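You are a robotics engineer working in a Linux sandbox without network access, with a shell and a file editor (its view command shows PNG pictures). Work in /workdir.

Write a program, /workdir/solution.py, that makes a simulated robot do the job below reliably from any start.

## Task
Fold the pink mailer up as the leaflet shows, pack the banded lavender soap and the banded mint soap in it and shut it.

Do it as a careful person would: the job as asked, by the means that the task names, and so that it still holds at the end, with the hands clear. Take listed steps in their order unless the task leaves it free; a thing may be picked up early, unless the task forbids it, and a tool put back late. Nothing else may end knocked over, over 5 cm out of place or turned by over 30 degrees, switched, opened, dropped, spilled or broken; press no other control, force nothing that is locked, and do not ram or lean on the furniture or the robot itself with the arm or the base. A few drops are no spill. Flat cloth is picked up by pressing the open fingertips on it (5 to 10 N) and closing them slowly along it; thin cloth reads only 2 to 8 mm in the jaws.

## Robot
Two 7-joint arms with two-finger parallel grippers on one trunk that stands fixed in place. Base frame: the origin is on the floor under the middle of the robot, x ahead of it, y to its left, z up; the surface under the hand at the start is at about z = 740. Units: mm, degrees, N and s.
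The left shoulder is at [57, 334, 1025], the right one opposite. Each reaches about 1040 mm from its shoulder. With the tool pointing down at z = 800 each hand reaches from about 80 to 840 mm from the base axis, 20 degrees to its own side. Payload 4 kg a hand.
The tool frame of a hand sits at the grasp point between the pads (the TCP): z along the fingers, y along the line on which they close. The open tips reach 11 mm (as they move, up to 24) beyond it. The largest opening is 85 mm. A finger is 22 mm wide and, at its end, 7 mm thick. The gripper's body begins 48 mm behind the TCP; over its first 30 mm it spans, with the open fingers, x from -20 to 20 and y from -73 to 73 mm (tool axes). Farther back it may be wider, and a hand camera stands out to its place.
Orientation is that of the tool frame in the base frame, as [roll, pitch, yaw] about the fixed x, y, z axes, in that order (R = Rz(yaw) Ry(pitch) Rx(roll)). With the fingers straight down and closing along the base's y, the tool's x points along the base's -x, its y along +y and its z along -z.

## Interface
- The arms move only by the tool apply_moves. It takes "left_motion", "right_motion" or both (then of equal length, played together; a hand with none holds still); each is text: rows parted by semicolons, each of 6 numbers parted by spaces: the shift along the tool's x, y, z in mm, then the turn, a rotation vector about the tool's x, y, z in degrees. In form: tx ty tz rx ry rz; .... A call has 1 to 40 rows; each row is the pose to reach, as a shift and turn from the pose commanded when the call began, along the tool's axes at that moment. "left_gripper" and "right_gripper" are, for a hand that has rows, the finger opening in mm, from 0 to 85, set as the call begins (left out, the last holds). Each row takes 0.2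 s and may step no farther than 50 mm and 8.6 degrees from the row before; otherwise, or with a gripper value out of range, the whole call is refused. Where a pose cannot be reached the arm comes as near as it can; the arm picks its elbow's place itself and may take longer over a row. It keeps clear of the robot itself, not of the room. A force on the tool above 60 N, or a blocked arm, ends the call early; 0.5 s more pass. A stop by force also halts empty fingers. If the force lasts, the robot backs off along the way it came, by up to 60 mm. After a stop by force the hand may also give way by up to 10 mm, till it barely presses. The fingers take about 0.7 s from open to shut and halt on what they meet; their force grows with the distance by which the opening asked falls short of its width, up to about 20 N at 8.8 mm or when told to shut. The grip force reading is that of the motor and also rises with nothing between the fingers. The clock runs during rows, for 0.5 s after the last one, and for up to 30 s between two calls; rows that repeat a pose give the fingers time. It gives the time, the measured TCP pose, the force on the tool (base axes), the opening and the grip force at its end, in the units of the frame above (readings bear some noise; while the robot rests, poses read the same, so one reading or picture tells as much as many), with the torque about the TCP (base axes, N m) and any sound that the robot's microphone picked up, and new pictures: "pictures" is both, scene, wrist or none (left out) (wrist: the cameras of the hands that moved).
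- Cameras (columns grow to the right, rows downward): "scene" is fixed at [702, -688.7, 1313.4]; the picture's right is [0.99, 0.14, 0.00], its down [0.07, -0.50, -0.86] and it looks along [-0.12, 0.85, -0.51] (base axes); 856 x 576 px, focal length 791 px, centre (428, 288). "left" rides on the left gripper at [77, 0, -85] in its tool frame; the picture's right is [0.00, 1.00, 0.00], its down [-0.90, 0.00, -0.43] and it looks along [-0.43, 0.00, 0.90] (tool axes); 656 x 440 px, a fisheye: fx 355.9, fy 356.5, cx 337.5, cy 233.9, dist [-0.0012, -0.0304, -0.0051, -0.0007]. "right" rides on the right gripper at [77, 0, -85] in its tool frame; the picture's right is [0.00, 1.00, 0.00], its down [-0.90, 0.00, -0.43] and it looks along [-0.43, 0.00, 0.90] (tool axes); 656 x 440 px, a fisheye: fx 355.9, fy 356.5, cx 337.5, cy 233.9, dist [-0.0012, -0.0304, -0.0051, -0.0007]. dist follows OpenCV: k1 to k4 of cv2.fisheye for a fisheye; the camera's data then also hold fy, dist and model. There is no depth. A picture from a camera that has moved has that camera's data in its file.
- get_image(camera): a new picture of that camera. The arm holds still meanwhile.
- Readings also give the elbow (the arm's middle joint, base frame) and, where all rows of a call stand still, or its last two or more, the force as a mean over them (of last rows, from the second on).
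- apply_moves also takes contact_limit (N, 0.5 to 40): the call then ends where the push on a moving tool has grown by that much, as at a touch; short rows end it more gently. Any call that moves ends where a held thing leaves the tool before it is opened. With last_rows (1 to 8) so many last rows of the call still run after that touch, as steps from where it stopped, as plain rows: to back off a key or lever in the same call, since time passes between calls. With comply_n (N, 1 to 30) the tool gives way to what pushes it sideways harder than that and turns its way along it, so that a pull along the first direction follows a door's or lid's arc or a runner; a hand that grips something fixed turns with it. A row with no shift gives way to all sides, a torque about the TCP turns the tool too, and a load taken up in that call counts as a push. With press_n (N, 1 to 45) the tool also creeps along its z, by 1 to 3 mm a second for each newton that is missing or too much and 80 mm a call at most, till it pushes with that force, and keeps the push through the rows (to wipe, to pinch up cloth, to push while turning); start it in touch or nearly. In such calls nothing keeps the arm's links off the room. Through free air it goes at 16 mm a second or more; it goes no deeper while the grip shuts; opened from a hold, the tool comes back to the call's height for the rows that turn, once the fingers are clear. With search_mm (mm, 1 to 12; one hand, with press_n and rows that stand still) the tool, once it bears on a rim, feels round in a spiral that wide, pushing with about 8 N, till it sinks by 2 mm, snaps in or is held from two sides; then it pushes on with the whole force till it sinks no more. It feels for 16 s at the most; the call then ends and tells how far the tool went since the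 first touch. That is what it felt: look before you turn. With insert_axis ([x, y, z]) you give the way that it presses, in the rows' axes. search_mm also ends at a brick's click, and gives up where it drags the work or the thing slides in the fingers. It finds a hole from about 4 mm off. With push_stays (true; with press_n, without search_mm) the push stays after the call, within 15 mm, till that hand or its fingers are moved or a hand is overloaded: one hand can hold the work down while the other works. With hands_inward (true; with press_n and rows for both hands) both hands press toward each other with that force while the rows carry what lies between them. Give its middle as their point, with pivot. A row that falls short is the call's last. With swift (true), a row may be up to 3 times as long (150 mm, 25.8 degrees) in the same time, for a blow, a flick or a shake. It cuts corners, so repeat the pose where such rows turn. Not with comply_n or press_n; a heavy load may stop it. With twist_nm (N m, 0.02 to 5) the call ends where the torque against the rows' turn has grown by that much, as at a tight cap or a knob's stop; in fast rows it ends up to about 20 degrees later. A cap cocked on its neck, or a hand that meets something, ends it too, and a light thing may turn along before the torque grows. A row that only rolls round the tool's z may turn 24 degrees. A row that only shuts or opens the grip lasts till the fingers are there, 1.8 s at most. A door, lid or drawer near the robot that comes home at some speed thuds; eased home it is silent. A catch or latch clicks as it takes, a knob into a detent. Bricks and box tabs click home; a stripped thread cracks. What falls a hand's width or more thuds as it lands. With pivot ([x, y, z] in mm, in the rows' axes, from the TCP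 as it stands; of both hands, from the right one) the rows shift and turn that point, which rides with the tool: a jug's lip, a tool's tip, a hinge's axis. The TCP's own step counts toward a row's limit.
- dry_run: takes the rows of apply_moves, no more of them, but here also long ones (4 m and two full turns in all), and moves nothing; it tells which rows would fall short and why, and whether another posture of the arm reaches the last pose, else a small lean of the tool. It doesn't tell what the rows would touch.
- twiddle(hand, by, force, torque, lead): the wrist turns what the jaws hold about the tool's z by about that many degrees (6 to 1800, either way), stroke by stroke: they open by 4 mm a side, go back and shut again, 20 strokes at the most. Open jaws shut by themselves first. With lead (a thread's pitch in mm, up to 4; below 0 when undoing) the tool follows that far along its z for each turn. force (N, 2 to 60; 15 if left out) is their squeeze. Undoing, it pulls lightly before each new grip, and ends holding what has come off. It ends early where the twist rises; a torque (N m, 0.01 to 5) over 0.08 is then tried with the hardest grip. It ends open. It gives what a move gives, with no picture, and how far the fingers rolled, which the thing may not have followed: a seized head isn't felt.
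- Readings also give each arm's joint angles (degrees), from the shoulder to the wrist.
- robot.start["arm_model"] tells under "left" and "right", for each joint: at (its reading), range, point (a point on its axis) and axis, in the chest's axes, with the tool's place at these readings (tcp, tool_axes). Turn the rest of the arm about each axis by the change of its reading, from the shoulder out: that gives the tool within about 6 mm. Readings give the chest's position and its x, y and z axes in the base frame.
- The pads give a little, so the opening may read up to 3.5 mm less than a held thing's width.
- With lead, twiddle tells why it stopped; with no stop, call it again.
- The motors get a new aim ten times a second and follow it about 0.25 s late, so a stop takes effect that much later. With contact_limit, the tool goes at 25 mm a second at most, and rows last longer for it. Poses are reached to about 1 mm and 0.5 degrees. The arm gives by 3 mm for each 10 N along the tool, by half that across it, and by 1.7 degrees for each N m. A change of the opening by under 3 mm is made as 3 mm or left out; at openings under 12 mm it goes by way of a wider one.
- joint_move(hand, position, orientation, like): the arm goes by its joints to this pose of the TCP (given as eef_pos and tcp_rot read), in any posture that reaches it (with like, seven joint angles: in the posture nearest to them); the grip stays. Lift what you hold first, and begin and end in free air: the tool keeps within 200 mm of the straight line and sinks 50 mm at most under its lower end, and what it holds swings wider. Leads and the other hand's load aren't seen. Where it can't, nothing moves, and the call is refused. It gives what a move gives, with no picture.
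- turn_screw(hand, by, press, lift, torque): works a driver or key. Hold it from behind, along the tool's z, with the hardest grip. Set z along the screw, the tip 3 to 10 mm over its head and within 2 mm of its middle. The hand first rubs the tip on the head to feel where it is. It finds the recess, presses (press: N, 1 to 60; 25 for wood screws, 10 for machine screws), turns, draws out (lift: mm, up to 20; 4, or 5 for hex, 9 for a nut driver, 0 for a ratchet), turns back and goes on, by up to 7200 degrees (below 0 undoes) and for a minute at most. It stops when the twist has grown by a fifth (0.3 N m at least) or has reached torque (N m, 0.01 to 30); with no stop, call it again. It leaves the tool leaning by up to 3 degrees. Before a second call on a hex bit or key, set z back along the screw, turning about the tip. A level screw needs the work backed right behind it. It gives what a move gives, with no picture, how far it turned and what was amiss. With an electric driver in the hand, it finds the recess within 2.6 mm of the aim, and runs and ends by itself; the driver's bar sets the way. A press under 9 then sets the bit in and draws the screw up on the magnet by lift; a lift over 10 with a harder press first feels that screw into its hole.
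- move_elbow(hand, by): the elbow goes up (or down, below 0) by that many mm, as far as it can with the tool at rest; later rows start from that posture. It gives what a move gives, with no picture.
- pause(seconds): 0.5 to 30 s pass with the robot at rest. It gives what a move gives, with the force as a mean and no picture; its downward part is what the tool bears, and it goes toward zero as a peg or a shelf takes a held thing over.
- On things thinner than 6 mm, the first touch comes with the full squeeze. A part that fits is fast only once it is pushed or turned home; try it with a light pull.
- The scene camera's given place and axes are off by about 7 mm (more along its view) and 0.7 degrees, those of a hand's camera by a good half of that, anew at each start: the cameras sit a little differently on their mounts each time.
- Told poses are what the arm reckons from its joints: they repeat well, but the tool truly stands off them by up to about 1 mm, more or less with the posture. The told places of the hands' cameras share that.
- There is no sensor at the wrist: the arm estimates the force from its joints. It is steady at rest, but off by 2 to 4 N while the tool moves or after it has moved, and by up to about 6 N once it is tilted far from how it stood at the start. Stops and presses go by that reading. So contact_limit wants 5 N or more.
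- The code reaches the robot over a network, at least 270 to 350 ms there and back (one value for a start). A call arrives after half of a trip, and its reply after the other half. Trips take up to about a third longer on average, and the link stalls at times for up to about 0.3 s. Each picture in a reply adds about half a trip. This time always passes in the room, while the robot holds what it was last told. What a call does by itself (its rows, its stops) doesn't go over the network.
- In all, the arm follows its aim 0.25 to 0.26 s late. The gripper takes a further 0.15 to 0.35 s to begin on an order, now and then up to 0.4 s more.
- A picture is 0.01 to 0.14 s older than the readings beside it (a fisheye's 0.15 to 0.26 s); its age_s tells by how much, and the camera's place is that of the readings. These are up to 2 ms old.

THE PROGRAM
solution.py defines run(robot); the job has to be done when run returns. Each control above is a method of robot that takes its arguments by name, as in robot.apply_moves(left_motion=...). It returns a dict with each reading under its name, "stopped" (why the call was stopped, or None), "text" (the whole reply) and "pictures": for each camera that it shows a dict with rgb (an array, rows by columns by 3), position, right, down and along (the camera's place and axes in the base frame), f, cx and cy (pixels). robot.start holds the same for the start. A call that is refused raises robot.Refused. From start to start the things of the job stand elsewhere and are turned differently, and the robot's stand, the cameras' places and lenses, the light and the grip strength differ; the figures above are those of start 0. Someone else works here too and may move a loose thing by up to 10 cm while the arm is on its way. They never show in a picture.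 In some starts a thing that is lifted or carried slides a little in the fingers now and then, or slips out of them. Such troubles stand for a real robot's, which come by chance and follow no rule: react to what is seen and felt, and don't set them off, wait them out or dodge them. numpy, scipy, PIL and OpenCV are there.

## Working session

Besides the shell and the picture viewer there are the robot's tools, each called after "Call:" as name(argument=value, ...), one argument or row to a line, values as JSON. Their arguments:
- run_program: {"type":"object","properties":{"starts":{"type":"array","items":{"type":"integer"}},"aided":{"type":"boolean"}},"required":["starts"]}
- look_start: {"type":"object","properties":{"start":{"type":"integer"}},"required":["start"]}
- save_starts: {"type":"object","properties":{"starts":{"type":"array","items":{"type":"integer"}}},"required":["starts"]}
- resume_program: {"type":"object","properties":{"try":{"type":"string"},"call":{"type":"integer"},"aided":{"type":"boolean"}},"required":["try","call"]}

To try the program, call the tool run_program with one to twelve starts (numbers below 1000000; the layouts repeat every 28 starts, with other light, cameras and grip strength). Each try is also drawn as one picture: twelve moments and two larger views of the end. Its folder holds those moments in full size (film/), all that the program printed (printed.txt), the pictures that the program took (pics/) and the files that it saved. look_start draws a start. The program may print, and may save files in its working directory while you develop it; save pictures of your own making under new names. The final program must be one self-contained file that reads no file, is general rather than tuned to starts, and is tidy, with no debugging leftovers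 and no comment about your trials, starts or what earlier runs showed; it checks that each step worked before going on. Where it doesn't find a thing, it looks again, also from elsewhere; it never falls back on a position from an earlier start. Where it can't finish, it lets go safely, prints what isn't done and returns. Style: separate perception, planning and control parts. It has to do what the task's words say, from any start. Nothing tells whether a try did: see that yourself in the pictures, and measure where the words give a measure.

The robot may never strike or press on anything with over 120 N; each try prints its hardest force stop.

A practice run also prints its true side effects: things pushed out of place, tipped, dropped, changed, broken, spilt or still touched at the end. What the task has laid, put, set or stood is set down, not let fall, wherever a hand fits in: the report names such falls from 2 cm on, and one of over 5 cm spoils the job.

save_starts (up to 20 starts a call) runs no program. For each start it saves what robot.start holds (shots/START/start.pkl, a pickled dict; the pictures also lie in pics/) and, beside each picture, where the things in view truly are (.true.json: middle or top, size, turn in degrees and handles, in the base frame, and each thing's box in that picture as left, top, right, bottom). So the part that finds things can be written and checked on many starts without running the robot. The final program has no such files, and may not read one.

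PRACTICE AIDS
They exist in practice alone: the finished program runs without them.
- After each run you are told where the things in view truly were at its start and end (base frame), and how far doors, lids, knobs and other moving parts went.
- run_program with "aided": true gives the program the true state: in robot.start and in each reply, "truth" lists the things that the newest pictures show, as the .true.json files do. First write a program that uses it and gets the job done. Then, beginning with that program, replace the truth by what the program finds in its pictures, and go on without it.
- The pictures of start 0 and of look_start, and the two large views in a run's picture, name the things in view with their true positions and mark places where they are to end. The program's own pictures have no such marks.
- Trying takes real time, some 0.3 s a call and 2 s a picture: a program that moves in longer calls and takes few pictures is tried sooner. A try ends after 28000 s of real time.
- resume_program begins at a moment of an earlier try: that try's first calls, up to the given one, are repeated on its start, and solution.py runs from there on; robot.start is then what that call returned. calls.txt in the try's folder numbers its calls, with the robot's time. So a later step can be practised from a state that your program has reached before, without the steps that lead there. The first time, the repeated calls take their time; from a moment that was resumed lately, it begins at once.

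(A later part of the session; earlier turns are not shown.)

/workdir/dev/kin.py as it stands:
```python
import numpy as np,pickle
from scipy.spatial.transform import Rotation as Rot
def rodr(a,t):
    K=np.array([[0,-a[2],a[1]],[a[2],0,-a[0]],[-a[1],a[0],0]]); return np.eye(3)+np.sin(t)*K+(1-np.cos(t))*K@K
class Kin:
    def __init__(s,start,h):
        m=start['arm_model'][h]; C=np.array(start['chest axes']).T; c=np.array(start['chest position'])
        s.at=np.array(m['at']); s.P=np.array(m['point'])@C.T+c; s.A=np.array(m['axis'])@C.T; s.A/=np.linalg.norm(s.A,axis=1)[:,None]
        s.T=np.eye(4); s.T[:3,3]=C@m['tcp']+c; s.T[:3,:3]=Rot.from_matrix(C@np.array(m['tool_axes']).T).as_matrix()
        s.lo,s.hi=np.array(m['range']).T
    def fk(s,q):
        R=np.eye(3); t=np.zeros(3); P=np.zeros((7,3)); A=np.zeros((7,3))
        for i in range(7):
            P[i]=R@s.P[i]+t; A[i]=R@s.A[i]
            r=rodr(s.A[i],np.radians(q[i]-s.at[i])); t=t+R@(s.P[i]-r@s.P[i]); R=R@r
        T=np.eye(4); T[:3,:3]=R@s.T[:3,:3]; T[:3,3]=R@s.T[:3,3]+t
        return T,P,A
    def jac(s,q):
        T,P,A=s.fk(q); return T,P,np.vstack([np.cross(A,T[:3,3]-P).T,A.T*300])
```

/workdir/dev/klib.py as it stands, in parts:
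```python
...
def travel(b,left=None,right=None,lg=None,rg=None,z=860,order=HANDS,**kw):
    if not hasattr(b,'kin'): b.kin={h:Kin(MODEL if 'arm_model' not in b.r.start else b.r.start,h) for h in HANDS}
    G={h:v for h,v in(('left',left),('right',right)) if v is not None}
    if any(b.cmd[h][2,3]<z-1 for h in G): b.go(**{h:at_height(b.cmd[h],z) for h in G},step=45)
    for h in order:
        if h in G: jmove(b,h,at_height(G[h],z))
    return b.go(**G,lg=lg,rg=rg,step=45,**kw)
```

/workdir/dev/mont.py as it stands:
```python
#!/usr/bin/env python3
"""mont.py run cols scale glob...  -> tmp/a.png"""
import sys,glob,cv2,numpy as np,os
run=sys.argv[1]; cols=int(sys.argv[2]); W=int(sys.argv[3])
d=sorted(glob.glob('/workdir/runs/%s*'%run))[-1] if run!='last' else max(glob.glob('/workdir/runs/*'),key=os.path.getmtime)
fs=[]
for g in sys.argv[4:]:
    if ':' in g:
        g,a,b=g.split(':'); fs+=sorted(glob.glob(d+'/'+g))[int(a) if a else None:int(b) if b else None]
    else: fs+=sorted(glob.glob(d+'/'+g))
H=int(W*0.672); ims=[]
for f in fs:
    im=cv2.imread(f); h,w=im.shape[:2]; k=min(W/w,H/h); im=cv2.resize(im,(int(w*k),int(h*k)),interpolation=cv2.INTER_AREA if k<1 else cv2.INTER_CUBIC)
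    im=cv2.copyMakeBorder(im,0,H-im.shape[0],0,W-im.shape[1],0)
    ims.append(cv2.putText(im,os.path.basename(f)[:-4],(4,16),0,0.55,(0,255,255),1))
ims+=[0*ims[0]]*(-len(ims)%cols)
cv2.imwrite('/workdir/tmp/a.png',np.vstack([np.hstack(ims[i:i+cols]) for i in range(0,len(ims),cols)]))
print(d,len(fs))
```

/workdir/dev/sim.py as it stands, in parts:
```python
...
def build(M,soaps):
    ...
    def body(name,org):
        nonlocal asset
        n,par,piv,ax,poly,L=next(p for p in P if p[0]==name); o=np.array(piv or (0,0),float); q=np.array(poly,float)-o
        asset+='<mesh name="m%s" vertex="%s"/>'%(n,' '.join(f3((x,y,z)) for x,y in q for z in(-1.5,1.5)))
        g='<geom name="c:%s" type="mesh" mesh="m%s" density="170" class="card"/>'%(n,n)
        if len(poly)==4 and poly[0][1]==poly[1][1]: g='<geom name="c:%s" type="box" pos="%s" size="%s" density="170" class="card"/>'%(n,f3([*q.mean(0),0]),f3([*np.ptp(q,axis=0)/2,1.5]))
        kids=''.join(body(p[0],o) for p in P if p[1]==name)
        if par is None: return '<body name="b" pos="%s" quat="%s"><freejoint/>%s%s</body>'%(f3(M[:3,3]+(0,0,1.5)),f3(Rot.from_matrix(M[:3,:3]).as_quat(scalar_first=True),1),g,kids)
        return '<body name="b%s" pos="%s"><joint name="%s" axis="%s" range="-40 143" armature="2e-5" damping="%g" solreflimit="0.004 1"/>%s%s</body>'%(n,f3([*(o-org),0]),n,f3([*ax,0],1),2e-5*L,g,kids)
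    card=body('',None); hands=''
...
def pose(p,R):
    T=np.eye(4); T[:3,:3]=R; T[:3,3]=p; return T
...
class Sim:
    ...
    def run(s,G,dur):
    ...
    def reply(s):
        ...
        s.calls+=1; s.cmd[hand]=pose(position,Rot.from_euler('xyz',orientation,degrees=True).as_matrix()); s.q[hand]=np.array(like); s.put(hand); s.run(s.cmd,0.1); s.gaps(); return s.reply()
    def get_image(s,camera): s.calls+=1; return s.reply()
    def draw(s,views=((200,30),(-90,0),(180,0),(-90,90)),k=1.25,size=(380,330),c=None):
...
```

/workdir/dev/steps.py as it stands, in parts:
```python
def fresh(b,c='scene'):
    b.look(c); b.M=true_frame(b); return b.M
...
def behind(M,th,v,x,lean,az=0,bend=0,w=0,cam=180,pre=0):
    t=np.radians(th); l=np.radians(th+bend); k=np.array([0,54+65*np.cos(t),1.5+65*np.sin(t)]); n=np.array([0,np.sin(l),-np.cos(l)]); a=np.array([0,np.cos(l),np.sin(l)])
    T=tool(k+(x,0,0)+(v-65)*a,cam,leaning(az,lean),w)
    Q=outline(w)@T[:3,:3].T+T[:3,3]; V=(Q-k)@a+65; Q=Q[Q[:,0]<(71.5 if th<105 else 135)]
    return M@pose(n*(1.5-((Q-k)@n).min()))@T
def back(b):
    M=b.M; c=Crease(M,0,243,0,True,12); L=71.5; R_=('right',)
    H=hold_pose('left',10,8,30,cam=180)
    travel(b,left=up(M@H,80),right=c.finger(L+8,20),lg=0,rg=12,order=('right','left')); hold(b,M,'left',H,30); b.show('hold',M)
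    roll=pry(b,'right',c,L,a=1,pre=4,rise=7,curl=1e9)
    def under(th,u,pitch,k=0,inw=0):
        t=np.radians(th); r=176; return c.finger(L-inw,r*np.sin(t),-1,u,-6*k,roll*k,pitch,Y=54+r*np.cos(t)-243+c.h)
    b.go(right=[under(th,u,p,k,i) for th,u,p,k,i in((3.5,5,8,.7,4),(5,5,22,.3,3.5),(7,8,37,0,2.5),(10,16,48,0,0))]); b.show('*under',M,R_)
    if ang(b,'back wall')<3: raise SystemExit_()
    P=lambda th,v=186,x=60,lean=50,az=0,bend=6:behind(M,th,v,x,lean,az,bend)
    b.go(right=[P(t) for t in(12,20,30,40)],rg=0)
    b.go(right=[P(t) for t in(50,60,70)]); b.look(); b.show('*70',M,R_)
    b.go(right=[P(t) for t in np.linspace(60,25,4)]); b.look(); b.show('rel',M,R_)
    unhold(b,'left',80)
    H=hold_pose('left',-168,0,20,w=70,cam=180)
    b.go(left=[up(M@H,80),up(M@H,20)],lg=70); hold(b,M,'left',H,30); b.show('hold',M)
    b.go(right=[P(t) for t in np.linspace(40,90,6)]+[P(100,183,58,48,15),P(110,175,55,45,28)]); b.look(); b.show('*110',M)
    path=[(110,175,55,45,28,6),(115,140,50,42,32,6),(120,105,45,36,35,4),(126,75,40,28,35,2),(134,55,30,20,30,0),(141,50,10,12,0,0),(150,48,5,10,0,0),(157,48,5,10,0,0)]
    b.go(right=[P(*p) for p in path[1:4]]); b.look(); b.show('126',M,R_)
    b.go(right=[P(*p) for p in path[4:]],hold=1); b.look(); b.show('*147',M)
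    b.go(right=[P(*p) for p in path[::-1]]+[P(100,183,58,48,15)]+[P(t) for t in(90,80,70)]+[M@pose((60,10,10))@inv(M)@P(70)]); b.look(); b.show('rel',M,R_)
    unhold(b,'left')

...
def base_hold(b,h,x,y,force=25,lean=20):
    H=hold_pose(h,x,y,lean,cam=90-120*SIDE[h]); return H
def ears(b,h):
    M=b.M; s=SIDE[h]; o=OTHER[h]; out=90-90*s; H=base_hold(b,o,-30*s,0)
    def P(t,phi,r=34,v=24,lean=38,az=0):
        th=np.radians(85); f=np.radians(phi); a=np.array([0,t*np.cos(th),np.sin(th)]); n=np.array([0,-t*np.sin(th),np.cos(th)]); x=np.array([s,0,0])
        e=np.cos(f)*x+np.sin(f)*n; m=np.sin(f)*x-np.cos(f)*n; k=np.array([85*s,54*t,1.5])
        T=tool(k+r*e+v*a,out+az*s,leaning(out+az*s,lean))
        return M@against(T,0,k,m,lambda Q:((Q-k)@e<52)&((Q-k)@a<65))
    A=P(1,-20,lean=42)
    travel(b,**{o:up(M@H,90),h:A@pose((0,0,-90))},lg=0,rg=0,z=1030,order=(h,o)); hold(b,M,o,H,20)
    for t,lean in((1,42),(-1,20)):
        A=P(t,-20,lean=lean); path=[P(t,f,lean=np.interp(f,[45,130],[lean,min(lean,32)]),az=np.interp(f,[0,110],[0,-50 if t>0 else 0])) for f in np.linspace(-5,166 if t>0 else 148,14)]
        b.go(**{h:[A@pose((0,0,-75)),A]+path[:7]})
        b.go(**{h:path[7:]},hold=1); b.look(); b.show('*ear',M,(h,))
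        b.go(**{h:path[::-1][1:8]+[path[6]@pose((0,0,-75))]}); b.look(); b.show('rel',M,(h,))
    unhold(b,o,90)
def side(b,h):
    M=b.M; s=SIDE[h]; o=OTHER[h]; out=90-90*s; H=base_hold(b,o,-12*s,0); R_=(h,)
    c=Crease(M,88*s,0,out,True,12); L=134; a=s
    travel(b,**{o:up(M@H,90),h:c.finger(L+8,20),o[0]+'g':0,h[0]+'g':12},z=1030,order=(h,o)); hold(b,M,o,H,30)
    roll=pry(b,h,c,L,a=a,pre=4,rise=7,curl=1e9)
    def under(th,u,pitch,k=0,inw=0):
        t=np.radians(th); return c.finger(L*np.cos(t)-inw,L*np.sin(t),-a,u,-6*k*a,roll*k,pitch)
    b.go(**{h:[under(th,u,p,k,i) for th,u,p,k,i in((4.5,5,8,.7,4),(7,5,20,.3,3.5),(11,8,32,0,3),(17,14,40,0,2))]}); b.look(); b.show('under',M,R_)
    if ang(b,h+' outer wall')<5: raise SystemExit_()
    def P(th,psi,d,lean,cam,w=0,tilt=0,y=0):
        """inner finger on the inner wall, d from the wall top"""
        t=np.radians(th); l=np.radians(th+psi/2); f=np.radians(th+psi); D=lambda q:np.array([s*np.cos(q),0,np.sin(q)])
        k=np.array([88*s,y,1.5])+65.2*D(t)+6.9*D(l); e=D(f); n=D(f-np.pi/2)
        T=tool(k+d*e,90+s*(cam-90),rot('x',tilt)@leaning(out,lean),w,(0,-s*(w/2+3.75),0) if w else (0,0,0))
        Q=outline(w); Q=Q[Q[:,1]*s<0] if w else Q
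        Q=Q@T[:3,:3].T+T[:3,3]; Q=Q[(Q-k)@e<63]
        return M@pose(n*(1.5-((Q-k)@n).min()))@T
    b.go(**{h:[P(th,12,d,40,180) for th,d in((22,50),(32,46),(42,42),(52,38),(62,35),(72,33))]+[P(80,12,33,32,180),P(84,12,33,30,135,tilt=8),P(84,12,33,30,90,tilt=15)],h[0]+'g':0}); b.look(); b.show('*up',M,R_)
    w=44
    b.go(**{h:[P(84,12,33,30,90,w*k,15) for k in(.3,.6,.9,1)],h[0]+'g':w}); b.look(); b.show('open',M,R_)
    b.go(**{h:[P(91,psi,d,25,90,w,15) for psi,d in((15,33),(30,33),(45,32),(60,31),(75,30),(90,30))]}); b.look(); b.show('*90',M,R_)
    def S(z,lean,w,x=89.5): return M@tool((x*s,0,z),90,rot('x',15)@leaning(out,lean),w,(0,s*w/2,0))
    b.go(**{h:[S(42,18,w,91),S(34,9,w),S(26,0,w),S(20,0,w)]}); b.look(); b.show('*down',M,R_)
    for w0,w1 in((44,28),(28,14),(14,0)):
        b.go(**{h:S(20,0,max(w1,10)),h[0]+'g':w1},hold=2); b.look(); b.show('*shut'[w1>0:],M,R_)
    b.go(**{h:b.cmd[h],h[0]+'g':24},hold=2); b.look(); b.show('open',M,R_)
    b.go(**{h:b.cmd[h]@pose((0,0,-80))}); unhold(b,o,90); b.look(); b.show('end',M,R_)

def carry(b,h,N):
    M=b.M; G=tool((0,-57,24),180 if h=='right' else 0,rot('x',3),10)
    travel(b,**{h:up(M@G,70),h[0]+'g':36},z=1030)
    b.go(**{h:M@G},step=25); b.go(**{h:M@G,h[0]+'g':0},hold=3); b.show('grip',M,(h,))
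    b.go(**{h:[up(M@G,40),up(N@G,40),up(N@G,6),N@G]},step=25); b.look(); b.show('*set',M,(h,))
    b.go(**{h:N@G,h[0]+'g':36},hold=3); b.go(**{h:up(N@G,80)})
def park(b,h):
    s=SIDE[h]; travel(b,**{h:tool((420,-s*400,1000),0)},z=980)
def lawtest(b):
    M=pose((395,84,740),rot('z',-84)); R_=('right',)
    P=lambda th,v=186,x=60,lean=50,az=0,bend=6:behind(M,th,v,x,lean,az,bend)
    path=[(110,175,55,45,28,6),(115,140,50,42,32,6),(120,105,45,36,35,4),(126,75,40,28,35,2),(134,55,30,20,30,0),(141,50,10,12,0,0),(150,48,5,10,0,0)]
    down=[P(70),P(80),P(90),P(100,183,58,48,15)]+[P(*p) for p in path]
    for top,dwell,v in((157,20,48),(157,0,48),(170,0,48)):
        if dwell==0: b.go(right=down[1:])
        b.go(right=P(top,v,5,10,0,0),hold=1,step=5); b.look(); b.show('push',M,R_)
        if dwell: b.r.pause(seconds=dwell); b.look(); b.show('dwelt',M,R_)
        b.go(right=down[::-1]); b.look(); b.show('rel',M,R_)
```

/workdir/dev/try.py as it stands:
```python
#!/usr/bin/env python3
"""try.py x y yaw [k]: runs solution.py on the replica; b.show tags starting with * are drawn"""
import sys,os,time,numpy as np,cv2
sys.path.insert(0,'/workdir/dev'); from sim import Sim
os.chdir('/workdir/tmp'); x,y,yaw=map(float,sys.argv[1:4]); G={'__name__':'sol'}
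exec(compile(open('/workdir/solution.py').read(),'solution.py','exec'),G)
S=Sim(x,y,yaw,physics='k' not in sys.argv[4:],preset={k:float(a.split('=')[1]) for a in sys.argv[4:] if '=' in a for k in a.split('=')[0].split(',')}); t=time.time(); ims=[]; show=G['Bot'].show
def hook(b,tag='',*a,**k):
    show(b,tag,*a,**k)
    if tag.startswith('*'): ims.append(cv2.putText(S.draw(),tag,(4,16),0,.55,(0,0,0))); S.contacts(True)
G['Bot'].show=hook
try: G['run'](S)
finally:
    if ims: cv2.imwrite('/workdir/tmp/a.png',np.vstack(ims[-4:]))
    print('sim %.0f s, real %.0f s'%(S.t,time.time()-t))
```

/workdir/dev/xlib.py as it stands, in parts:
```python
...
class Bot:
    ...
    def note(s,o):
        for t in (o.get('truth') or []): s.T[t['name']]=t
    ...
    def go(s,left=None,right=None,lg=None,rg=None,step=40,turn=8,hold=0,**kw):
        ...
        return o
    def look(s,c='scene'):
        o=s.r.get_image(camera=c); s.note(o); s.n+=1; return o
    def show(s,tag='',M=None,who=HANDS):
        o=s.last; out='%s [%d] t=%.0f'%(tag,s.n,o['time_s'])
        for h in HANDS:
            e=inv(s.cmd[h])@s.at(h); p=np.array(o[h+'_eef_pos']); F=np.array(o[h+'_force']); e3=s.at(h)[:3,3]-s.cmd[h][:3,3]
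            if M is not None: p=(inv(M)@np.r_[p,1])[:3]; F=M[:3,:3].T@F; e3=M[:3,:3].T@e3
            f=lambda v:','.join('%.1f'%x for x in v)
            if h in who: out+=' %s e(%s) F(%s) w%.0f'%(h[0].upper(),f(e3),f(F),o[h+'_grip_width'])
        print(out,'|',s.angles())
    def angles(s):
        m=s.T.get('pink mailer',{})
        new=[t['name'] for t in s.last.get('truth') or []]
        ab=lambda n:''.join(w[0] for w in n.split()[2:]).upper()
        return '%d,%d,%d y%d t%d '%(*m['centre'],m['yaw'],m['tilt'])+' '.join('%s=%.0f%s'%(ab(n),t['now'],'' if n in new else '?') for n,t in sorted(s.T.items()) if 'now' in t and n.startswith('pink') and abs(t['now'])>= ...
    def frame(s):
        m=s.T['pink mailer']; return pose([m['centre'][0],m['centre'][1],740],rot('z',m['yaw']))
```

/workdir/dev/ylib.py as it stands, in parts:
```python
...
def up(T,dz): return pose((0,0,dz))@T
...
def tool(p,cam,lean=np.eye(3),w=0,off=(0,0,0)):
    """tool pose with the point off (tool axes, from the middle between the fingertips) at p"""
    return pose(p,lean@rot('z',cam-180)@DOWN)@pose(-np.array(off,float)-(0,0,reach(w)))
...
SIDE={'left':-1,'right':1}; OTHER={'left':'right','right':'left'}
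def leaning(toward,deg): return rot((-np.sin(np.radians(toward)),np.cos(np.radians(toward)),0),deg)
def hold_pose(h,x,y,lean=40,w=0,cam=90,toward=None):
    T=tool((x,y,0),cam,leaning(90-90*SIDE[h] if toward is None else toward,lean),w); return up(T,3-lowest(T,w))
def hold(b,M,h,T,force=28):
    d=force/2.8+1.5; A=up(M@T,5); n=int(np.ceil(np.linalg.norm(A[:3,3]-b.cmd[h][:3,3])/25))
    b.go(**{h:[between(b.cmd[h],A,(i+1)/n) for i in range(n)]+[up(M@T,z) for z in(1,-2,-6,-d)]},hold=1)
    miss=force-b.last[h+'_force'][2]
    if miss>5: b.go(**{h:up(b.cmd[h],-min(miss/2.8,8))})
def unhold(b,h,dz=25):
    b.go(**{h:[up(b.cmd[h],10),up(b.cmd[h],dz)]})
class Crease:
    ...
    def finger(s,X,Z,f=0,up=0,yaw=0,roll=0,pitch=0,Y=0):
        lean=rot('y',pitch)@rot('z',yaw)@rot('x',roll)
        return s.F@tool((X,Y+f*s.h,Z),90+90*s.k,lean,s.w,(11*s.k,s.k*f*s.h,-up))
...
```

```bash
cd /workdir && python3 - <<'E'
s=open('dev/steps.py').read()
s=s[:s.index('def lawtest')]
a=s.index('def carry('); e=s.index('def park(')
s=s[:a]+'''def pinch_pose(h,y=-54,z=16): s=SIDE[h]; out=90-90*s; return tool((28*s,y,z),out,leaning(out,18),3)
def pinch(b,h,N=None):
    M=b.M; G=pinch_pose(h)
    travel(b,**{h:M@pinch_pose(h,-60)@pose((0,0,-75)),h[0]+'g':34},z=1030)
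    b.go(**{h:[M@pinch_pose(h,-59)@pose((0,0,-35)),M@G]},step=20); b.go(**{h:M@G,h[0]+'g':0},hold=3); b.show('grip',M,(h,))
    if N is not None: b.go(**{h:[up(M@G,2),up(N@G,2)]},step=20,turn=4); b.M=M=N
    b.go(**{h:up(M@G,-4)}); b.show('*held',M,(h,))
def unpinch(b,h):
    G=b.M@pinch_pose(h); b.go(**{h:G,h[0]+'g':26},hold=2); b.go(**{h:[G@pose((0,0,-30)),G@pose((0,0,-85))]})
'''+s[e:]
s=s.replace("    M=b.M; s=SIDE[h]; o=OTHER[h]; out=90-90*s; H=base_hold(b,o,-30*s,0)\n","    M=b.M; s=SIDE[h]; out=90-90*s\n")
s=s.replace("th=np.radians(85); f=np.radians(phi)","th=np.radians(85 if t>0 else 90); f=np.radians(phi)")
a=s.index("    A=P(1,-20,lean=42)"); e=s.index("def side(")
s=s[:a]+'''    travel(b,**{h:P(1,-30,lean=42)@pose((0,0,-90)),h[0]+'g':0},z=1030)
    for t,lean in((1,42),(-1,30)):
        A=P(t,-30,lean=lean); path=[P(t,f,lean=np.interp(f,[45,130],[lean,min(lean,32)]),az=np.interp(f,[0,110],[0,-50 if t>0 else 15])) for f in np.linspace(-5,162 if t>0 else 146,14)]
        b.go(**{h:[A@pose((0,0,-75)),A]+path},hold=1); b.show('*ear',M,(h,)); b.wait(4)
        b.go(**{h:path[::-1][1:9]+[path[5]@pose((0,0,-75))]}); b.look(); b.show('rel',M,(h,))
'''+s[e:]
s=s.replace("o=OTHER[h]; out=90-90*s; H=base_hold(b,o,-12*s,0); R_=(h,)","out=90-90*s; R_=(h,)")
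s=s.replace("travel(b,**{o:up(M@H,90),h:c.finger(L+8,20),o[0]+'g':0,h[0]+'g':12},z=1030,order=(h,o)); hold(b,M,o,H,30)","travel(b,**{h:c.finger(L+8,20),h[0]+'g':12},z=900)")
s=s.replace("b.go(**{h:b.cmd[h]@pose((0,0,-80))}); unhold(b,o,90); b.look()","b.go(**{h:b.cmd[h]@pose((0,0,-80))}); b.look()")
s=s.replace("def back(b):\n    M=b.M;","def back(b,resume=False):\n    M=b.M;")
a=s.index("    H=hold_pose('left',10,8,30,cam=180)"); e=s.index("    path=[(110,175")
body=s[a:e]; Pdef="    P=lambda th,v=186,x=60,lean=50,az=0,bend=6:behind(M,th,v,x,lean,az,bend)\n"
body=body.replace(Pdef,'')
s=s[:a]+Pdef+"    if not resume:\n"+''.join('    '+l+'\n' for l in body.splitlines())+s[e:]
s=s.replace("b.go(right=[P(*p) for p in path[1:4]]); b.look(); b.show('126',M,R_)","if not resume: b.go(right=[P(*p) for p in path[1:4]])")
s=s.replace("b.look(); b.show('*147',M)","b.wait(10); b.look(); b.show('*147',M)")
open('dev/steps.py','w').write(s)
s=open('dev/xlib.py').read()
s=s.replace("    def look(s","    def wait(s,t): s.last=s.r.pause(seconds=t); s.n+=1; s.note(s.last)\n    def look(s")
open('dev/xlib.py','w').write(s)
s=open('dev/sim.py').read()
s=s.replace("    def get_image(s","    def pause(s,seconds): s.calls+=1; s.run(s.cmd,0.2); s.t+=seconds; return s.reply()\n    def get_image(s")
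open('dev/sim.py','w').write(s)
E
./m "fresh(b); pinch(b,'left',pose((510,30,740),rot('z',-90))); ears(b,'right'); pinch(b,'right'); unpinch(b,'left'); ears(b,'left'); side(b,'left'); pinch(b,'left'); unpinch(b,'right'); side(b,'right')"; python3 dev/try.py 391 85 -85.5 FW,BW=146 | grep -v '    c:' | sed 's/ [LR][BF]E=[89].//g' | cut -c1-170
```

```text
    ! [4] left j6=5
    ! [5] left j6=5
grip [5] t=5 L e(0.0,-0.0,0.0) F(-0.0,-0.1,0.1) w3 | 390,85,741 y-85 t0 BW=82 FW=90
    ! [6] left j6=6
*held [7] t=8 L e(0.2,-0.0,3.9) F(-1.1,-0.0,10.5) w3 | 510,29,741 y-89 t0 BW=82 FW=90
    ! [10] right j6=10
*ear [10] t=14 R e(2.4,-0.9,0.4) F(4.5,-2.1,2.1) w-0 | 510,30,741 y-89 t0 BW=71 FW=90 RBE=143
    ! [11] right j6=10
    ! [12] right j6=10
rel [13] t=21 R e(-0.0,-0.0,-0.0) F(-0.0,0.0,-0.0) w-0 | 510,30,741 y-89 t0 BW=83 FW=90
*ear [14] t=26 R e(1.7,0.9,-0.6) F(3.0,1.4,-0.4) w-0 | 510,30,741 y-89 t0 BW=83 FW=90 RFE=143
rel [17] t=33 R e(0.0,-0.0,-0.0) F(-0.0,-0.0,-0.0) w-0 | 509,29,741 y-90 t0 BW=83 FW=90
grip [22] t=40 R e(0.1,-0.2,0.0) F(0.2,-0.3,0.1) w3 | 509,29,741 y-90 t0 BW=83 FW=90
*held [23] t=41 R e(0.0,-0.2,4.0) F(1.5,-0.3,10.8) w3 | 509,29,741 y-90 t0 BW=83 FW=90
*ear [29] t=52 L e(-2.4,-0.9,0.3) F(-4.4,-2.1,2.0) w-0 | 510,28,741 y-90 t0 BW=71 FW=90 LBE=143
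rel [32] t=59 L e(0.0,-0.0,-0.0) F(0.0,0.0,-0.0) w-0 | 510,29,741 y-90 t0 BW=83 FW=90
*ear [33] t=64 L e(-1.5,0.8,-0.5) F(-2.6,1.3,-0.4) w-0 | 509,29,741 y-90 t0 BW=83 FW=90 LFE=143
rel [36] t=71 L e(-0.0,-0.0,-0.0) F(0.0,-0.0,-0.0) w-0 | 509,29,741 y-89 t0 BW=83 FW=90
pre [40] t=76 L e(-3.4,0.3,0.5) F(-5.4,0.5,1.5) w12 | 509,29,741 y-90 t0 BW=83 FW=90
    ! [41] left j6=6
B [41] t=78 L e(-3.1,0.3,0.5) F(-4.9,0.4,1.1) w12 | 509,29,741 y-90 t0 BW=83 FW=90 LIW=1 LOW=2 LWT=1
    ! [42] left j6=9
under [43] t=80 L e(-0.7,0.1,-0.3) F(-1.2,0.1,-0.3) w12 | 509,29,741 y-90 t0 BW=83 FW=90 LIW=6 LOW=11 LWT=7
*up [45] t=84 L e(-0.6,-0.2,-0.1) F(-1.2,-0.4,0.2) w-0 | 509,29,741 y-90 t0 BW=82 FW=90 LIW=6 LOW=83 LWT=7
open [47] t=86 L e(-0.6,0.0,0.2) F(-1.2,-0.1,0.8) w44 | 509,29,741 y-90 t0 BW=82 FW=90 LIW=6 LOW=83 LWT=7
    ! [48] left j6=11
*90 [49] t=88 L e(-0.8,0.3,1.4) F(-2.0,-0.0,3.7) w44 | 509,29,741 y-90 t0 BW=82 FW=90 LIW=14 LOW=90 LWT=74
    ! [50] left j6=11
*down [51] t=90 L e(-0.7,0.3,1.0) F(-1.1,0.2,2.5) w45 | 509,29,741 y-90 t0 BW=82 FW=90 LIW=65 LOW=88 LWT=82
shut [53] t=91 L e(-0.3,0.1,-0.4) F(-0.5,0.3,-1.1) w29 | 509,29,741 y-90 t0 BW=82 FW=90 LIW=80 LOW=89 LWT=81
shut [55] t=93 L e(0.2,-0.1,-0.5) F(0.4,0.1,-1.4) w15 | 509,29,741 y-90 t0 BW=83 FW=90 LIW=91 LOW=89 LWT=84
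*shut [57] t=94 L e(-0.3,-0.1,-0.4) F(-0.4,0.0,-0.9) w10 | 509,29,741 y-90 t0 BW=83 FW=90 LIW=95 LOW=89 LWT=84
open [59] t=96 L e(0.0,0.0,-0.0) F(-0.0,0.0,-0.0) w24 | 509,30,741 y-89 t0 BW=83 FW=90 LIW=90 LOW=89 LWT=84
end [61] t=97 L e(0.0,0.0,-0.0) F(-0.0,0.0,-0.0) w24 | 509,30,741 y-89 t0 BW=83 FW=90 LIW=90 LOW=89 LWT=84
grip [66] t=104 L e(-0.0,-0.3,0.2) F(-0.1,-0.4,0.6) w3 | 509,30,741 y-90 t0 BW=83 FW=90 LIW=90 LOW=89 LWT=84
*held [67] t=105 L e(0.1,-0.3,4.1) F(-1.3,-0.5,10.9) w3 | 509,30,741 y-90 t0 BW=83 FW=90 LIW=90 LOW=89 LWT=84
pre [73] t=112 R e(3.6,0.3,0.5) F(5.8,0.4,1.5) w12 | 509,30,741 y-89 t0 BW=83 FW=90 LIW=90 LOW=89 LWT=84
    ! [74] right j6=9
B [74] t=114 R e(3.4,0.3,0.5) F(5.5,0.4,1.1) w12 | 509,30,741 y-89 t0 BW=83 FW=90 LIW=90 LOW=89 LWT=84 RIW=1 ROW=2 RWT=2
    ! [75] right j6=11
under [76] t=116 R e(0.7,0.0,-0.3) F(1.3,0.0,-0.3) w12 | 509,30,741 y-89 t0 BW=83 FW=90 LIW=90 LOW=89 LWT=84 RIW=6 ROW=11 RWT=7
*up [78] t=120 R e(0.6,-0.2,0.1) F(1.2,-0.5,0.6) w-0 | 509,30,741 y-89 t0 BW=82 FW=90 LIW=90 LOW=89 LWT=84 RIW=7 ROW=77 RWT=20
open [80] t=122 R e(0.5,0.1,0.3) F(1.2,-0.1,1.1) w44 | 509,30,741 y-89 t0 BW=83 FW=90 LIW=90 LOW=89 LWT=84 RIW=7 ROW=78 RWT=20
    ! [81] right j6=10
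*90 [82] t=124 R e(-0.0,0.1,1.4) F(0.6,-0.1,3.6) w44 | 510,30,741 y-89 t0 BW=83 FW=90 LIW=90 LOW=89 LWT=84 RIW=14 ROW=90 RWT=74
    ! [83] right j6=11
*down [84] t=126 R e(0.8,0.3,1.1) F(1.3,0.1,2.8) w45 | 510,30,741 y-89 t0 BW=83 FW=90 LIW=90 LOW=89 LWT=84 RIW=65 ROW=89 RWT=81
shut [86] t=127 R e(0.5,-0.1,-0.5) F(0.8,0.0,-1.3) w29 | 509,29,741 y-89 t0 BW=83 FW=90 LIW=90 LOW=89 LWT=84 RIW=80 ROW=89 RWT=80
shut [88] t=129 R e(0.2,-0.3,-0.8) F(0.3,-0.3,-2.0) w15 | 509,29,741 y-89 t0 BW=83 FW=90 LIW=90 LOW=89 LWT=85 RIW=91 ROW=90 RWT=84
*shut [90] t=130 R e(0.7,-0.3,-0.5) F(1.1,-0.3,-1.3) w10 | 509,29,741 y-89 t0 BW=83 FW=90 LIW=90 LOW=89 LWT=85 RIW=96 ROW=89 RWT=84
open [92] t=132 R e(-0.0,0.0,-0.0) F(0.0,0.0,-0.0) w24 | 509,29,741 y-89 t0 BW=83 FW=90 LIW=90 LOW=89 LWT=85 RIW=90 ROW=89 RWT=84
end [94] t=133 R e(-0.0,0.0,-0.0) F(0.0,0.0,-0.0) w24 | 509,29,741 y-89 t0 BW=83 FW=90 LIW=90 LOW=89 LWT=85 RIW=90 ROW=89 RWT=84
sim 133 s, real 29 s
```

```bash
cd /workdir && sed -i 's/range="-40 143"/range="-60 170"/' dev/sim.py && ./m "b.M=pose((395,84,740),rot('z',-84)); back(b,True); park(b,'right'); fresh(b); pinch(b,'left',pose((510,30,740),rot('z',-90))); ears(b,'right'); pinch(b,'right'); unpinch(b,'left'); ears(b,'left'); side(b,'left'); pinch(b,'left'); unpinch(b,'right'); side(b,'right')"
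```

```text
(no output)
```

Call:
resume_program(
  try="025_start22",
  call=46,
  aided=true,
)

```text
start 22: the program ran to its end; ended at 346 s after 109 calls; force stops 0; side effects: mailer front is still touched; picture: runs/027_start22/film.png
truly, at the start (base frame, mm): pink mailer middle [391.0, 85.0, 741.0], turned -86.0 degrees; banded lavender soap middle [627.0, 276.0, 749.0], turned -74.0 degrees; pink mailer inside top [395.0, 85.0, 743.0], turned -86.0 degrees; banded mint soap middle [683.0, -276.0, 749.0], turned 19.0 degrees; clamp bar middle [357.0, -620.0, 747.0], turned -89.0 degrees; clamp bar middle [292.0, -620.0, 747.0], turned -91.0 degrees; pink mailer left back ear middle [468.0, 200.0, 741.0], turned to 0.0 degrees (shut 90.0, open 0.0); pink mailer left inner wall middle [376.0, 276.0, 741.0], turned to 0.0 degrees (shut 90.0, open 0.0); pink mailer left wall top middle [379.0, 241.0, 741.0], turned to 0.0 degrees (shut 90.0, open 0.0); pink mailer left outer wall middle [382.0, 205.0, 741.0], turned to -0.0 degrees (shut 90.0, open 0.0); pink mailer left lid wing middle [554.0, 199.0, 741.0], turned to 0.0 degrees (shut 90.0, open 0.0); long mould wall middle [485.0, -445.0, 761.0], turned 180.0 degrees; mould base middle [500.0, -620.0, 783.0], turned -90.0 degrees; short mould wall middle [365.0, -337.0, 761.0], turned 180.0 degrees; pink mailer back wall middle [478.0, 92.0, 741.0], turned to -0.0 degrees (shut 90.0, open 0.0); long mould wall middle [485.0, -393.0, 761.0], turned 180.0 degrees
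truly, at the end (base frame, mm): pink mailer middle [511.0, 28.0, 742.0], turned -90.0 degrees; banded lavender soap middle [627.0, 276.0, 749.0], turned -74.0 degrees; pink mailer inside top [515.0, 28.0, 743.0], turned -90.0 degrees; banded mint soap middle [683.0, -276.0, 749.0], turned 19.0 degrees; pink mailer front wall middle [457.0, 28.0, 774.0], turned to 89.4 degrees (shut 90.0, open 0.0); pink mailer left front ear middle [480.0, 115.0, 773.0], turned to 85.9 degrees (shut 90.0, open 0.0); pink mailer right inner wall middle [511.0, -73.0, 814.0], turned to 68.8 degrees (shut 90.0, open 0.0); pink mailer right wall top middle [511.0, -101.0, 796.0], turned to 34.1 degrees (shut 90.0, open 0.0); pink mailer right front ear middle [481.0, -58.0, 774.0], turned to 86.0 degrees (shut 90.0, open 0.0); pink mailer left outer wall middle [511.0, 138.0, 767.0], turned to 50.0 degrees (shut 90.0, open 0.0); pink mailer left inner wall middle [511.0, 132.0, 814.0], turned to 69.3 degrees (shut 90.0, open 0.0); pink mailer right outer wall middle [511.0, -81.0, 768.0], turned to 51.0 degrees (shut 90.0, open 0.0); pink mailer left back ear middle [547.0, 116.0, 777.0], turned to 83.7 degrees (shut 90.0, open 0.0); pink mailer right back ear middle [548.0, -59.0, 777.0], turned to 83.6 degrees (shut 90.0, open 0.0); pink mailer right lid wing middle [589.0, -72.0, 857.0], turned to 0.0 degrees (shut 90.0, open 0.0); pink mailer left wall top middle [511.0, 159.0, 795.0], turned to 31.4 degrees (shut 90.0, open 0.0)
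truly, parts that move: pink mailer left back ear turns from 90 (shut) to 0 (open) degrees: 0 at the start, -20.4 to 146.8 on the way, 83.7 at the end; pink mailer left inner wall turns from 90 (shut) to 0 (open) degrees: 0 at the start, 0 to 123.7 on the way, 69.3 at the end; pink mailer left wall top turns from 90 (shut) to 0 (open) degrees: 0 at the start, -0.9 to 63.7 on the way, 31.4 at the end; pink mailer left outer wall turns from 90 (shut) to 0 (open) degrees: -0 at the start, -0 to 90.5 on the way, 50 at the end; pink mailer left lid wing turns from 90 (shut) to 0 (open) degrees: 0 at the start, 0 to 0 on the way, 0 at the end; pink mailer back wall turns from 90 (shut) to 0 (open) degrees: -0 at the start, -0 to 145.2 on the way, 79 at the end; pink mailer front wall turns from 90 (shut) to 0 (open) degrees: 84.9 at the start, 84.7 to 90 on the way, 89.4 at the end; pink mailer right front ear turns from 90 (shut) to 0 (open) degrees: -6.5 at the start, -6.5 to 141.4 on the way, 86 at the end
BW=76 FW=90 LBE=90 LFE=90 LIW=123 LOW=90 LWT=56 RBE=83 RFE=81
open [72] t=279 L e(3.9,-0.4,2.4) F(4.8,-2.2,3.6) w25 | 512,32,742 y-90 t0 BW=77 FW=90 LBE=89 LFE=90 LIW=119 LOW=90 LWT=43 RBE=83 RFE=81
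end [74] t=281 L e(-0.4,0.1,-0.1) F(0.2,-1.8,-0.2) w24 | 512,29,742 y-91 t0 BW=77 FW=90 LBE=84 LFE=86 LIW=70 LOW=51 LWT=31 RBE=83 RFE=81
grip [79] t=294 L e(-0.4,0.7,-0.3) F(1.4,1.3,-0.2) w3 | 511,30,742 y-90 t0 BW=76 FW=90 LBE=84 LFE=86 LIW=69 LOW=50 LWT=31 RBE=83 RFE=81
*held [80] t=295 L e(-0.4,0.8,3.6) F(-0.3,-0.3,7.3) w3 | 511,30,742 y-90 t0 BW=76 FW=90 LBE=84 LFE=86 LIW=69 LOW=50 LWT=31 RBE=83 RFE=81
pre [86] t=313 R e(2.6,0.8,0.3) F(3.4,4.4,1.8) w12 | 510,31,742 y-90 t0 BW=76 FW=90 LBE=84 LFE=86 LIW=69 LOW=50 LWT=31 RBE=83? RFE=81
B [87] t=315 R e(1.9,0.2,0.3) F(3.8,2.1,1.6) w12 | 510,31,741 y-90 t0 BW=76 FW=90 LBE=84 LFE=86 LIW=69 LOW=50 LWT=31 RBE=83? RFE=81 RIW=1 ROW=2 RWT=1
under [89] t=318 R e(0.4,0.3,-0.5) F(2.9,1.2,1.6) w12 | 511,30,742 y-90 t0 BW=76 FW=90 LBE=84 LFE=86 LIW=69 LOW=50 LWT=31 RBE=83? RFE=81 RIW=7 ROW=10 RWT=7
  (left the tool)
*up [92] t=325 R e(-0.3,0.3,0.6) F(1.8,0.4,0.6) w0 | 511,30,742 y-90 t0 BW=76 FW=90 LBE=84 LFE=86 LIW=69 LOW=50 LWT=31 RBE=88 RFE=89 RIW=3 ROW=85 RWT=4
open [94] t=328 R e(0.2,-0.6,1.2) F(0.9,1.2,2.2) w44 | 511,30,742 y-90 t0 BW=76 FW=90 LBE=84 LFE=86 LIW=69 LOW=50 LWT=31 RBE=88 RFE=89 RIW=3 ROW=86 RWT=4
*90 [96] t=330 R e(-1.1,-0.2,2.4) F(2.1,0.6,4.6) w45 | 511,30,742 y-90 t0 BW=77 FW=90 LBE=84 LFE=86 LIW=69 LOW=50 LWT=31 RBE=95 RFE=90 RIW=17 ROW=90 RWT=67
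*down [98] t=333 R e(-0.8,-0.1,1.7) F(-0.5,0.0,4.6) w45 | 511,30,742 y-90 t0 BW=77 FW=90 LBE=84 LFE=86 LIW=69 LOW=50 LWT=31 RBE=94 RFE=90 RIW=82 ROW=90 RWT=62
shut [100] t=335 R e(0.1,-0.1,1.0) F(-1.0,-0.5,1.5) w28 | 511,30,742 y-90 t0 BW=77 FW=90 LBE=84 LFE=86 LIW=69 LOW=50 LWT=31 RBE=89 RFE=89 RIW=102 ROW=89 RWT=57
  (left the tool)
shut [103] t=339 R e(-0.4,-0.1,0.5) F(-1.6,0.0,2.7) w17 | 511,28,742 y-90 t0 BW=78 FW=90 LBE=84 LFE=86 LIW=69 LOW=50 LWT=31 RBE=90 RFE=90 RIW=115 ROW=90 RWT=56
*shut [105] t=341 R e(0.4,-0.2,0.0) F(0.0,0.6,2.0) w9 | 511,29,742 y-90 t0 BW=79 FW=90 LBE=84 LFE=86 LIW=69 LOW=50 LWT=31 RBE=90 RFE=90 RIW=122 ROW=90 RWT=58
open [107] t=343 R e(-0.3,0.0,0.0) F(-0.1,0.9,2.8) w24 | 510,28,742 y-90 t0 BW=79 FW=90 LBE=84 LFE=86 LIW=69 LOW=50 LWT=31 RBE=90 RFE=90 RIW=118 ROW=90 RWT=51
end [109] t=345 R e(0.8,0.1,-0.3) F(0.2,3.2,1.2) w24 | 511,28,742 y-90 t0 BW=79? FW=89 LBE=84 LFE=86 LIW=69 LOW=50 LWT=31 RBE=84 RFE=86 RIW=69 ROW=51 RWT=34
```

```bash
cd /workdir && head -28 runs/027_start22/printed.txt | cut -c1-175; grep -n "" runs/027_start22/calls.txt | sed -n '108,122p;143,156p' | cut -d: -f2 | tr '\n' ';'; python3 dev/mont.py 027 2 760 'pics/*scene.png:-4:-2'
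```

```text
*147 [3] t=125 L e(-0.1,0.0,-0.1) F(0.5,-1.3,30.5) w74 R e(2.6,4.4,4.7) F(5.7,5.7,8.5) w0 | 394,84,741 y-83 t0 BW=145 FW=85 LBE=-20 LFE=-6 LIW=1 L=1 RBE=-20
rel [5] t=130 R e(-0.6,0.1,-0.1) F(1.5,0.1,2.7) w0 | 394,84,742 y-83 t0 BW=85 FW=85 LBE=-8 LFE=-6 LIW=1 L=1 RBE=-8
  (left the tool)
grip [16] t=152 L e(-0.0,-0.0,0.0) F(1.3,-0.5,0.8) w3 | 395,84,742 y-83 t0 BW=82 FW=90 LBE=-8 LFE=-6 RBE=-8 RFE=-6
*held [18] t=156 L e(0.3,0.2,3.7) F(0.4,-1.5,8.1) w3 | 511,30,742 y-90 t0 BW=80 FW=90 LBE=-8 LFE=-6 RBE=-8 RFE=-6
*ear [22] t=169 R e(-0.2,-0.9,-0.8) F(2.7,0.2,1.6) w0 | 512,31,741 y-89 t0 BW=76 FW=90 LBE=-8? LFE=-6 RBE=147 RFE=-6
rel [25] t=177 R e(0.3,-0.5,-0.1) F(0.9,1.6,2.7) w0 | 511,29,742 y-90 t0 BW=71 FW=90 LBE=-8 LFE=-6 RBE=84 RFE=-6
*ear [26] t=183 R e(-0.1,-0.2,-0.2) F(1.4,2.5,0.2) w0 | 511,30,742 y-90 t0 BW=71 FW=90 LBE=-8 LFE=-6 RBE=84 RFE=141
rel [29] t=190 R e(0.2,0.4,-0.4) F(0.7,0.8,2.1) w0 | 511,30,742 y-90 t0 BW=71 FW=90 LBE=-8 LFE=-6 RBE=84 RFE=81
grip [34] t=201 R e(0.1,-0.4,-0.4) F(-0.4,2.5,1.1) w3 | 511,29,742 y-90 t0 BW=71 FW=90 LBE=-8 LFE=-6 RBE=84 RFE=81
*held [35] t=202 R e(0.1,-0.5,3.5) F(1.1,1.7,9.2) w3 | 511,29,742 y-90 t0 BW=71 FW=90 LBE=-8 LFE=-6 RBE=84 RFE=81
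*ear [41] t=216 L e(0.5,0.1,-0.1) F(0.2,-1.0,1.3) w0 | 513,29,742 y-91 t0 BW=78 FW=90 LBE=147 LFE=-6 RBE=84 RFE=81
rel [44] t=224 L e(-0.5,-0.1,-0.2) F(-0.3,-0.5,1.1) w0 | 512,30,742 y-90 t0 BW=74 FW=90 LBE=84 LFE=-6 RBE=83 RFE=81
*ear [45] t=230 L e(0.5,-0.5,0.2) F(0.3,1.2,0.4) w0 | 512,29,742 y-90 t0 BW=74 FW=90 LBE=84 LFE=146 RBE=83 RFE=81
rel [48] t=238 L e(-0.0,-0.8,-0.1) F(1.0,-0.8,-0.5) w0 | 512,30,742 y-90 t0 BW=74 FW=90 LBE=84 LFE=84 RBE=83 RFE=81
pre [52] t=252 L e(-2.5,0.4,0.1) F(-2.7,-1.1,0.4) w12 | 512,28,742 y-91 t0 BW=74 FW=90 LBE=84 LFE=84 RBE=83 RFE=81
B [53] t=254 L e(-2.2,1.0,0.3) F(-4.1,-1.5,0.0) w12 | 512,27,742 y-91 t0 BW=74 FW=90 LBE=84 LFE=84 LIW=1 LOW=1 LWT=1 RBE=83 RFE=81
under [55] t=256 L e(0.0,0.1,0.7) F(-1.2,0.1,-1.2) w12 | 513,28,741 y-91 t0 BW=74 FW=90 LBE=84 LFE=84 LIW=7 LOW=10 LWT=8 RBE=83 RFE=81
  (left the tool)
*up [58] t=262 L e(0.2,0.3,-0.2) F(-0.3,-1.4,1.6) w0 | 512,29,742 y-91 t0 BW=74 FW=90 LBE=88 LFE=89 LIW=3 LOW=85 LWT=4 RBE=83 RFE=81
open [60] t=265 L e(-0.2,-0.2,0.2) F(-0.5,0.0,-0.2) w44 | 513,29,742 y-91 t0 BW=74 FW=90 LBE=88 LFE=89 LIW=3 LOW=86 LWT=4 RBE=83 RFE=81
*90 [62] t=267 L e(0.1,0.1,1.3) F(0.1,-0.7,2.9) w45 | 513,29,742 y-91 t0 BW=75 FW=90 LBE=97 LFE=90 LIW=24 LOW=90 LWT=64 RBE=83 RFE=81
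*down [64] t=270 L e(0.4,-0.6,-0.1) F(-0.3,-2.6,2.9) w45 | 512,29,742 y-90 t0 BW=75 FW=90 LBE=92 LFE=90 LIW=90 LOW=90 LWT=55 RBE=83 RFE=81
shut [66] t=272 L e(0.3,-0.0,0.3) F(1.8,-3.4,0.8) w30 | 513,30,742 y-90 t0 BW=75 FW=90 LBE=89 LFE=89 LIW=108 LOW=89 LWT=49 RBE=83 RFE=81
shut [68] t=274 L e(1.3,-0.2,-0.1) F(3.1,-2.4,-0.9) w18 | 512,30,742 y-90 t0 BW=76 FW=90 LBE=90 LFE=90 LIW=118 LOW=90 LWT=51 RBE=83 RFE=81
*shut [70] t=276 L e(-0.0,-0.3,-0.3) F(1.7,-2.9,-0.2) w9 | 512,29,742 y-90 t0 BW=76 FW=90 LBE=90 LFE=90 LIW=123 LOW=90 LWT=56 RBE=83 RFE=81
open [72] t=279 L e(3.9,-0.4,2.4) F(4.8,-2.2,3.6) w25 | 512,32,742 y-90 t0 BW=77 FW=90 LBE=89 LFE=90 LIW=119 LOW=90 LWT=43 RBE=83 RFE=81
end [74] t=281 L e(-0.4,0.1,-0.1) F(0.2,-1.8,-0.2) w24 | 512,29,742 y-91 t0 BW=77 FW=90 LBE=84 LFE=86 LIW=70 LOW=51 LWT=31 RBE=83 RFE=81
108 267.7 s get_image;109 270.0 s apply_moves;110 270.3 s get_image;111 272.5 s apply_moves;112 272.8 s get_image;113 274.5 s apply_moves;114 274.9 s get_image;115 276.5 s apply_moves;116 276.9 s get_image;117 278.9 s apply_moves;118 279.3 s get_image;119 280.9 s apply_moves;120 281.3 s get_image;121 283.1 s apply_moves;122 288.3 s joint_move;143 332.7 s apply_moves;144 333.1 s get_image;145 335.3 s apply_moves;146 335.7 s get_image;147 337.2 s apply_moves;148 338.7 s apply_moves;149 339.1 s get_image;150 340.7 s apply_moves;151 341.0 s get_image;152 343.1 s apply_moves;153 343.4 s get_image;154 344.8 s apply_moves;155 345.1 s get_image;/workdir/runs/027_start22 2
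```

View /workdir/tmp/a.png

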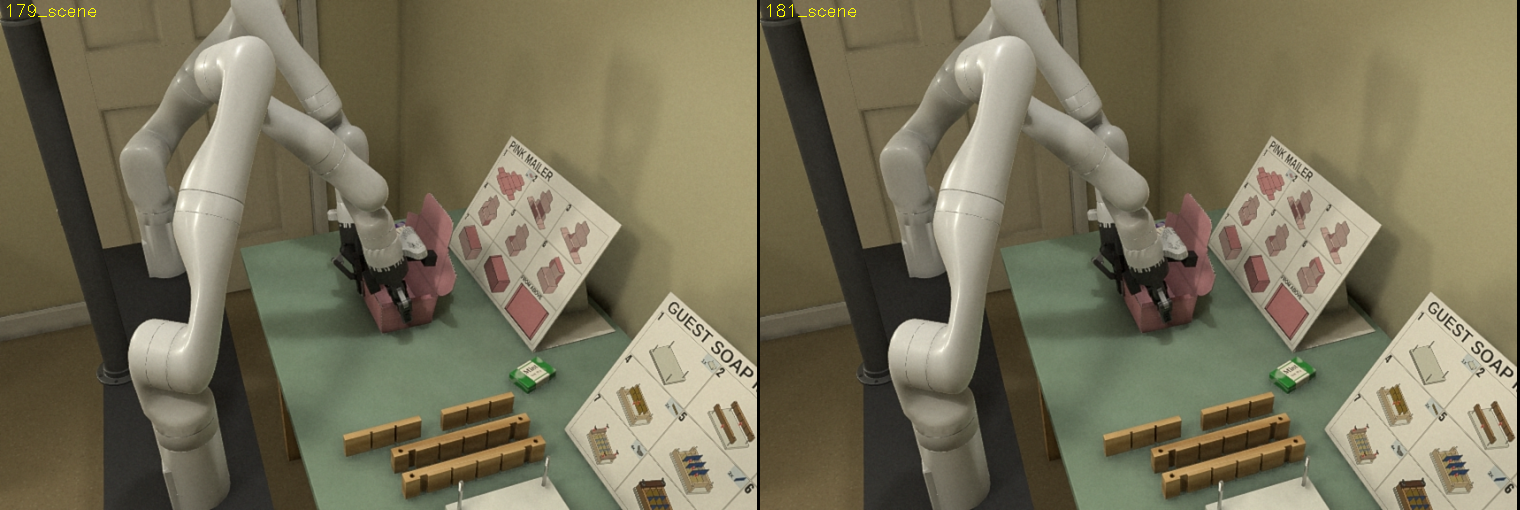

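```bash
cd /workdir && sed -n '123,134p' runs/027_start22/calls.txt | tr '\n' ';'; python3 - <<'E'
s=open('dev/steps.py').read()
s+='''
def nudge(b,h,th=92):
    M=b.M; s=SIDE[h]; out=90-90*s; z=112
    P=lambda y,x=100:M@tool((x*s,y,z),out,leaning(out,50))
    travel(b,**{h:P(135,170),h[0]+'g':0},z=960); y=54+z/np.tan(np.radians(th))+9
    b.go(**{h:[P(135),P(y+20),P(y)]},step=15,hold=2); b.look(); b.show('*nudge',M,(h,))
    b.go(**{h:[P(100),P(100,190)]}); b.look(); b.show('rel',M,(h,))
'''
a=s.index("    for w0,w1 in((44,28)"); e=s.index("    b.go(**{h:b.cmd[h],h[0]+'g':24}")
s=s[:a]+'''    for w1 in(28,14,0):
        b.go(**{h:S(20,0,max(w1,10)),h[0]+'g':w1},hold=2); b.look(); b.show('*shut'[w1>0:],M,R_)
    for z in(16,12):
        b.go(**{h:S(z,0,10)},hold=2); b.look(); b.show('push',M,R_)
'''+s[e:]
open('dev/steps.py','w').write(s)
s=open('dev/xlib.py').read()
s=s.replace("if 'now' in t and n.startswith('pink') and abs(t['now'])>=1)","if 'now' in t and n.startswith('pink') and abs(t['now'])>=1 and s.fresh(n,t['now']))")
s=s.replace("    def frame(s)","""    def fresh(s,n,v):
        s.told=getattr(s,'told',{}); ok=abs(s.told.get(n,0)-v)>=1
        if ok: s.told[n]=v
        return ok
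    def frame(s)""").replace(" and abs(t['now'])>=1 and s.fresh"," and s.fresh")
open('dev/xlib.py','w').write(s)
E
./m "b.M=pose((510,30,740),rot('z',-90)); nudge(b,'right'); side(b,'right')"
```

```text
123 289.9 s apply_moves;124 291.8 s apply_moves;125 294.0 s apply_moves;126 295.1 s apply_moves;127 296.5 s apply_moves;128 298.0 s apply_moves;129 299.0 s apply_moves;130 308.9 s joint_move;131 311.1 s apply_moves;132 313.4 s apply_moves;133 315.1 s apply_moves;134 318.1 s apply_moves;
```

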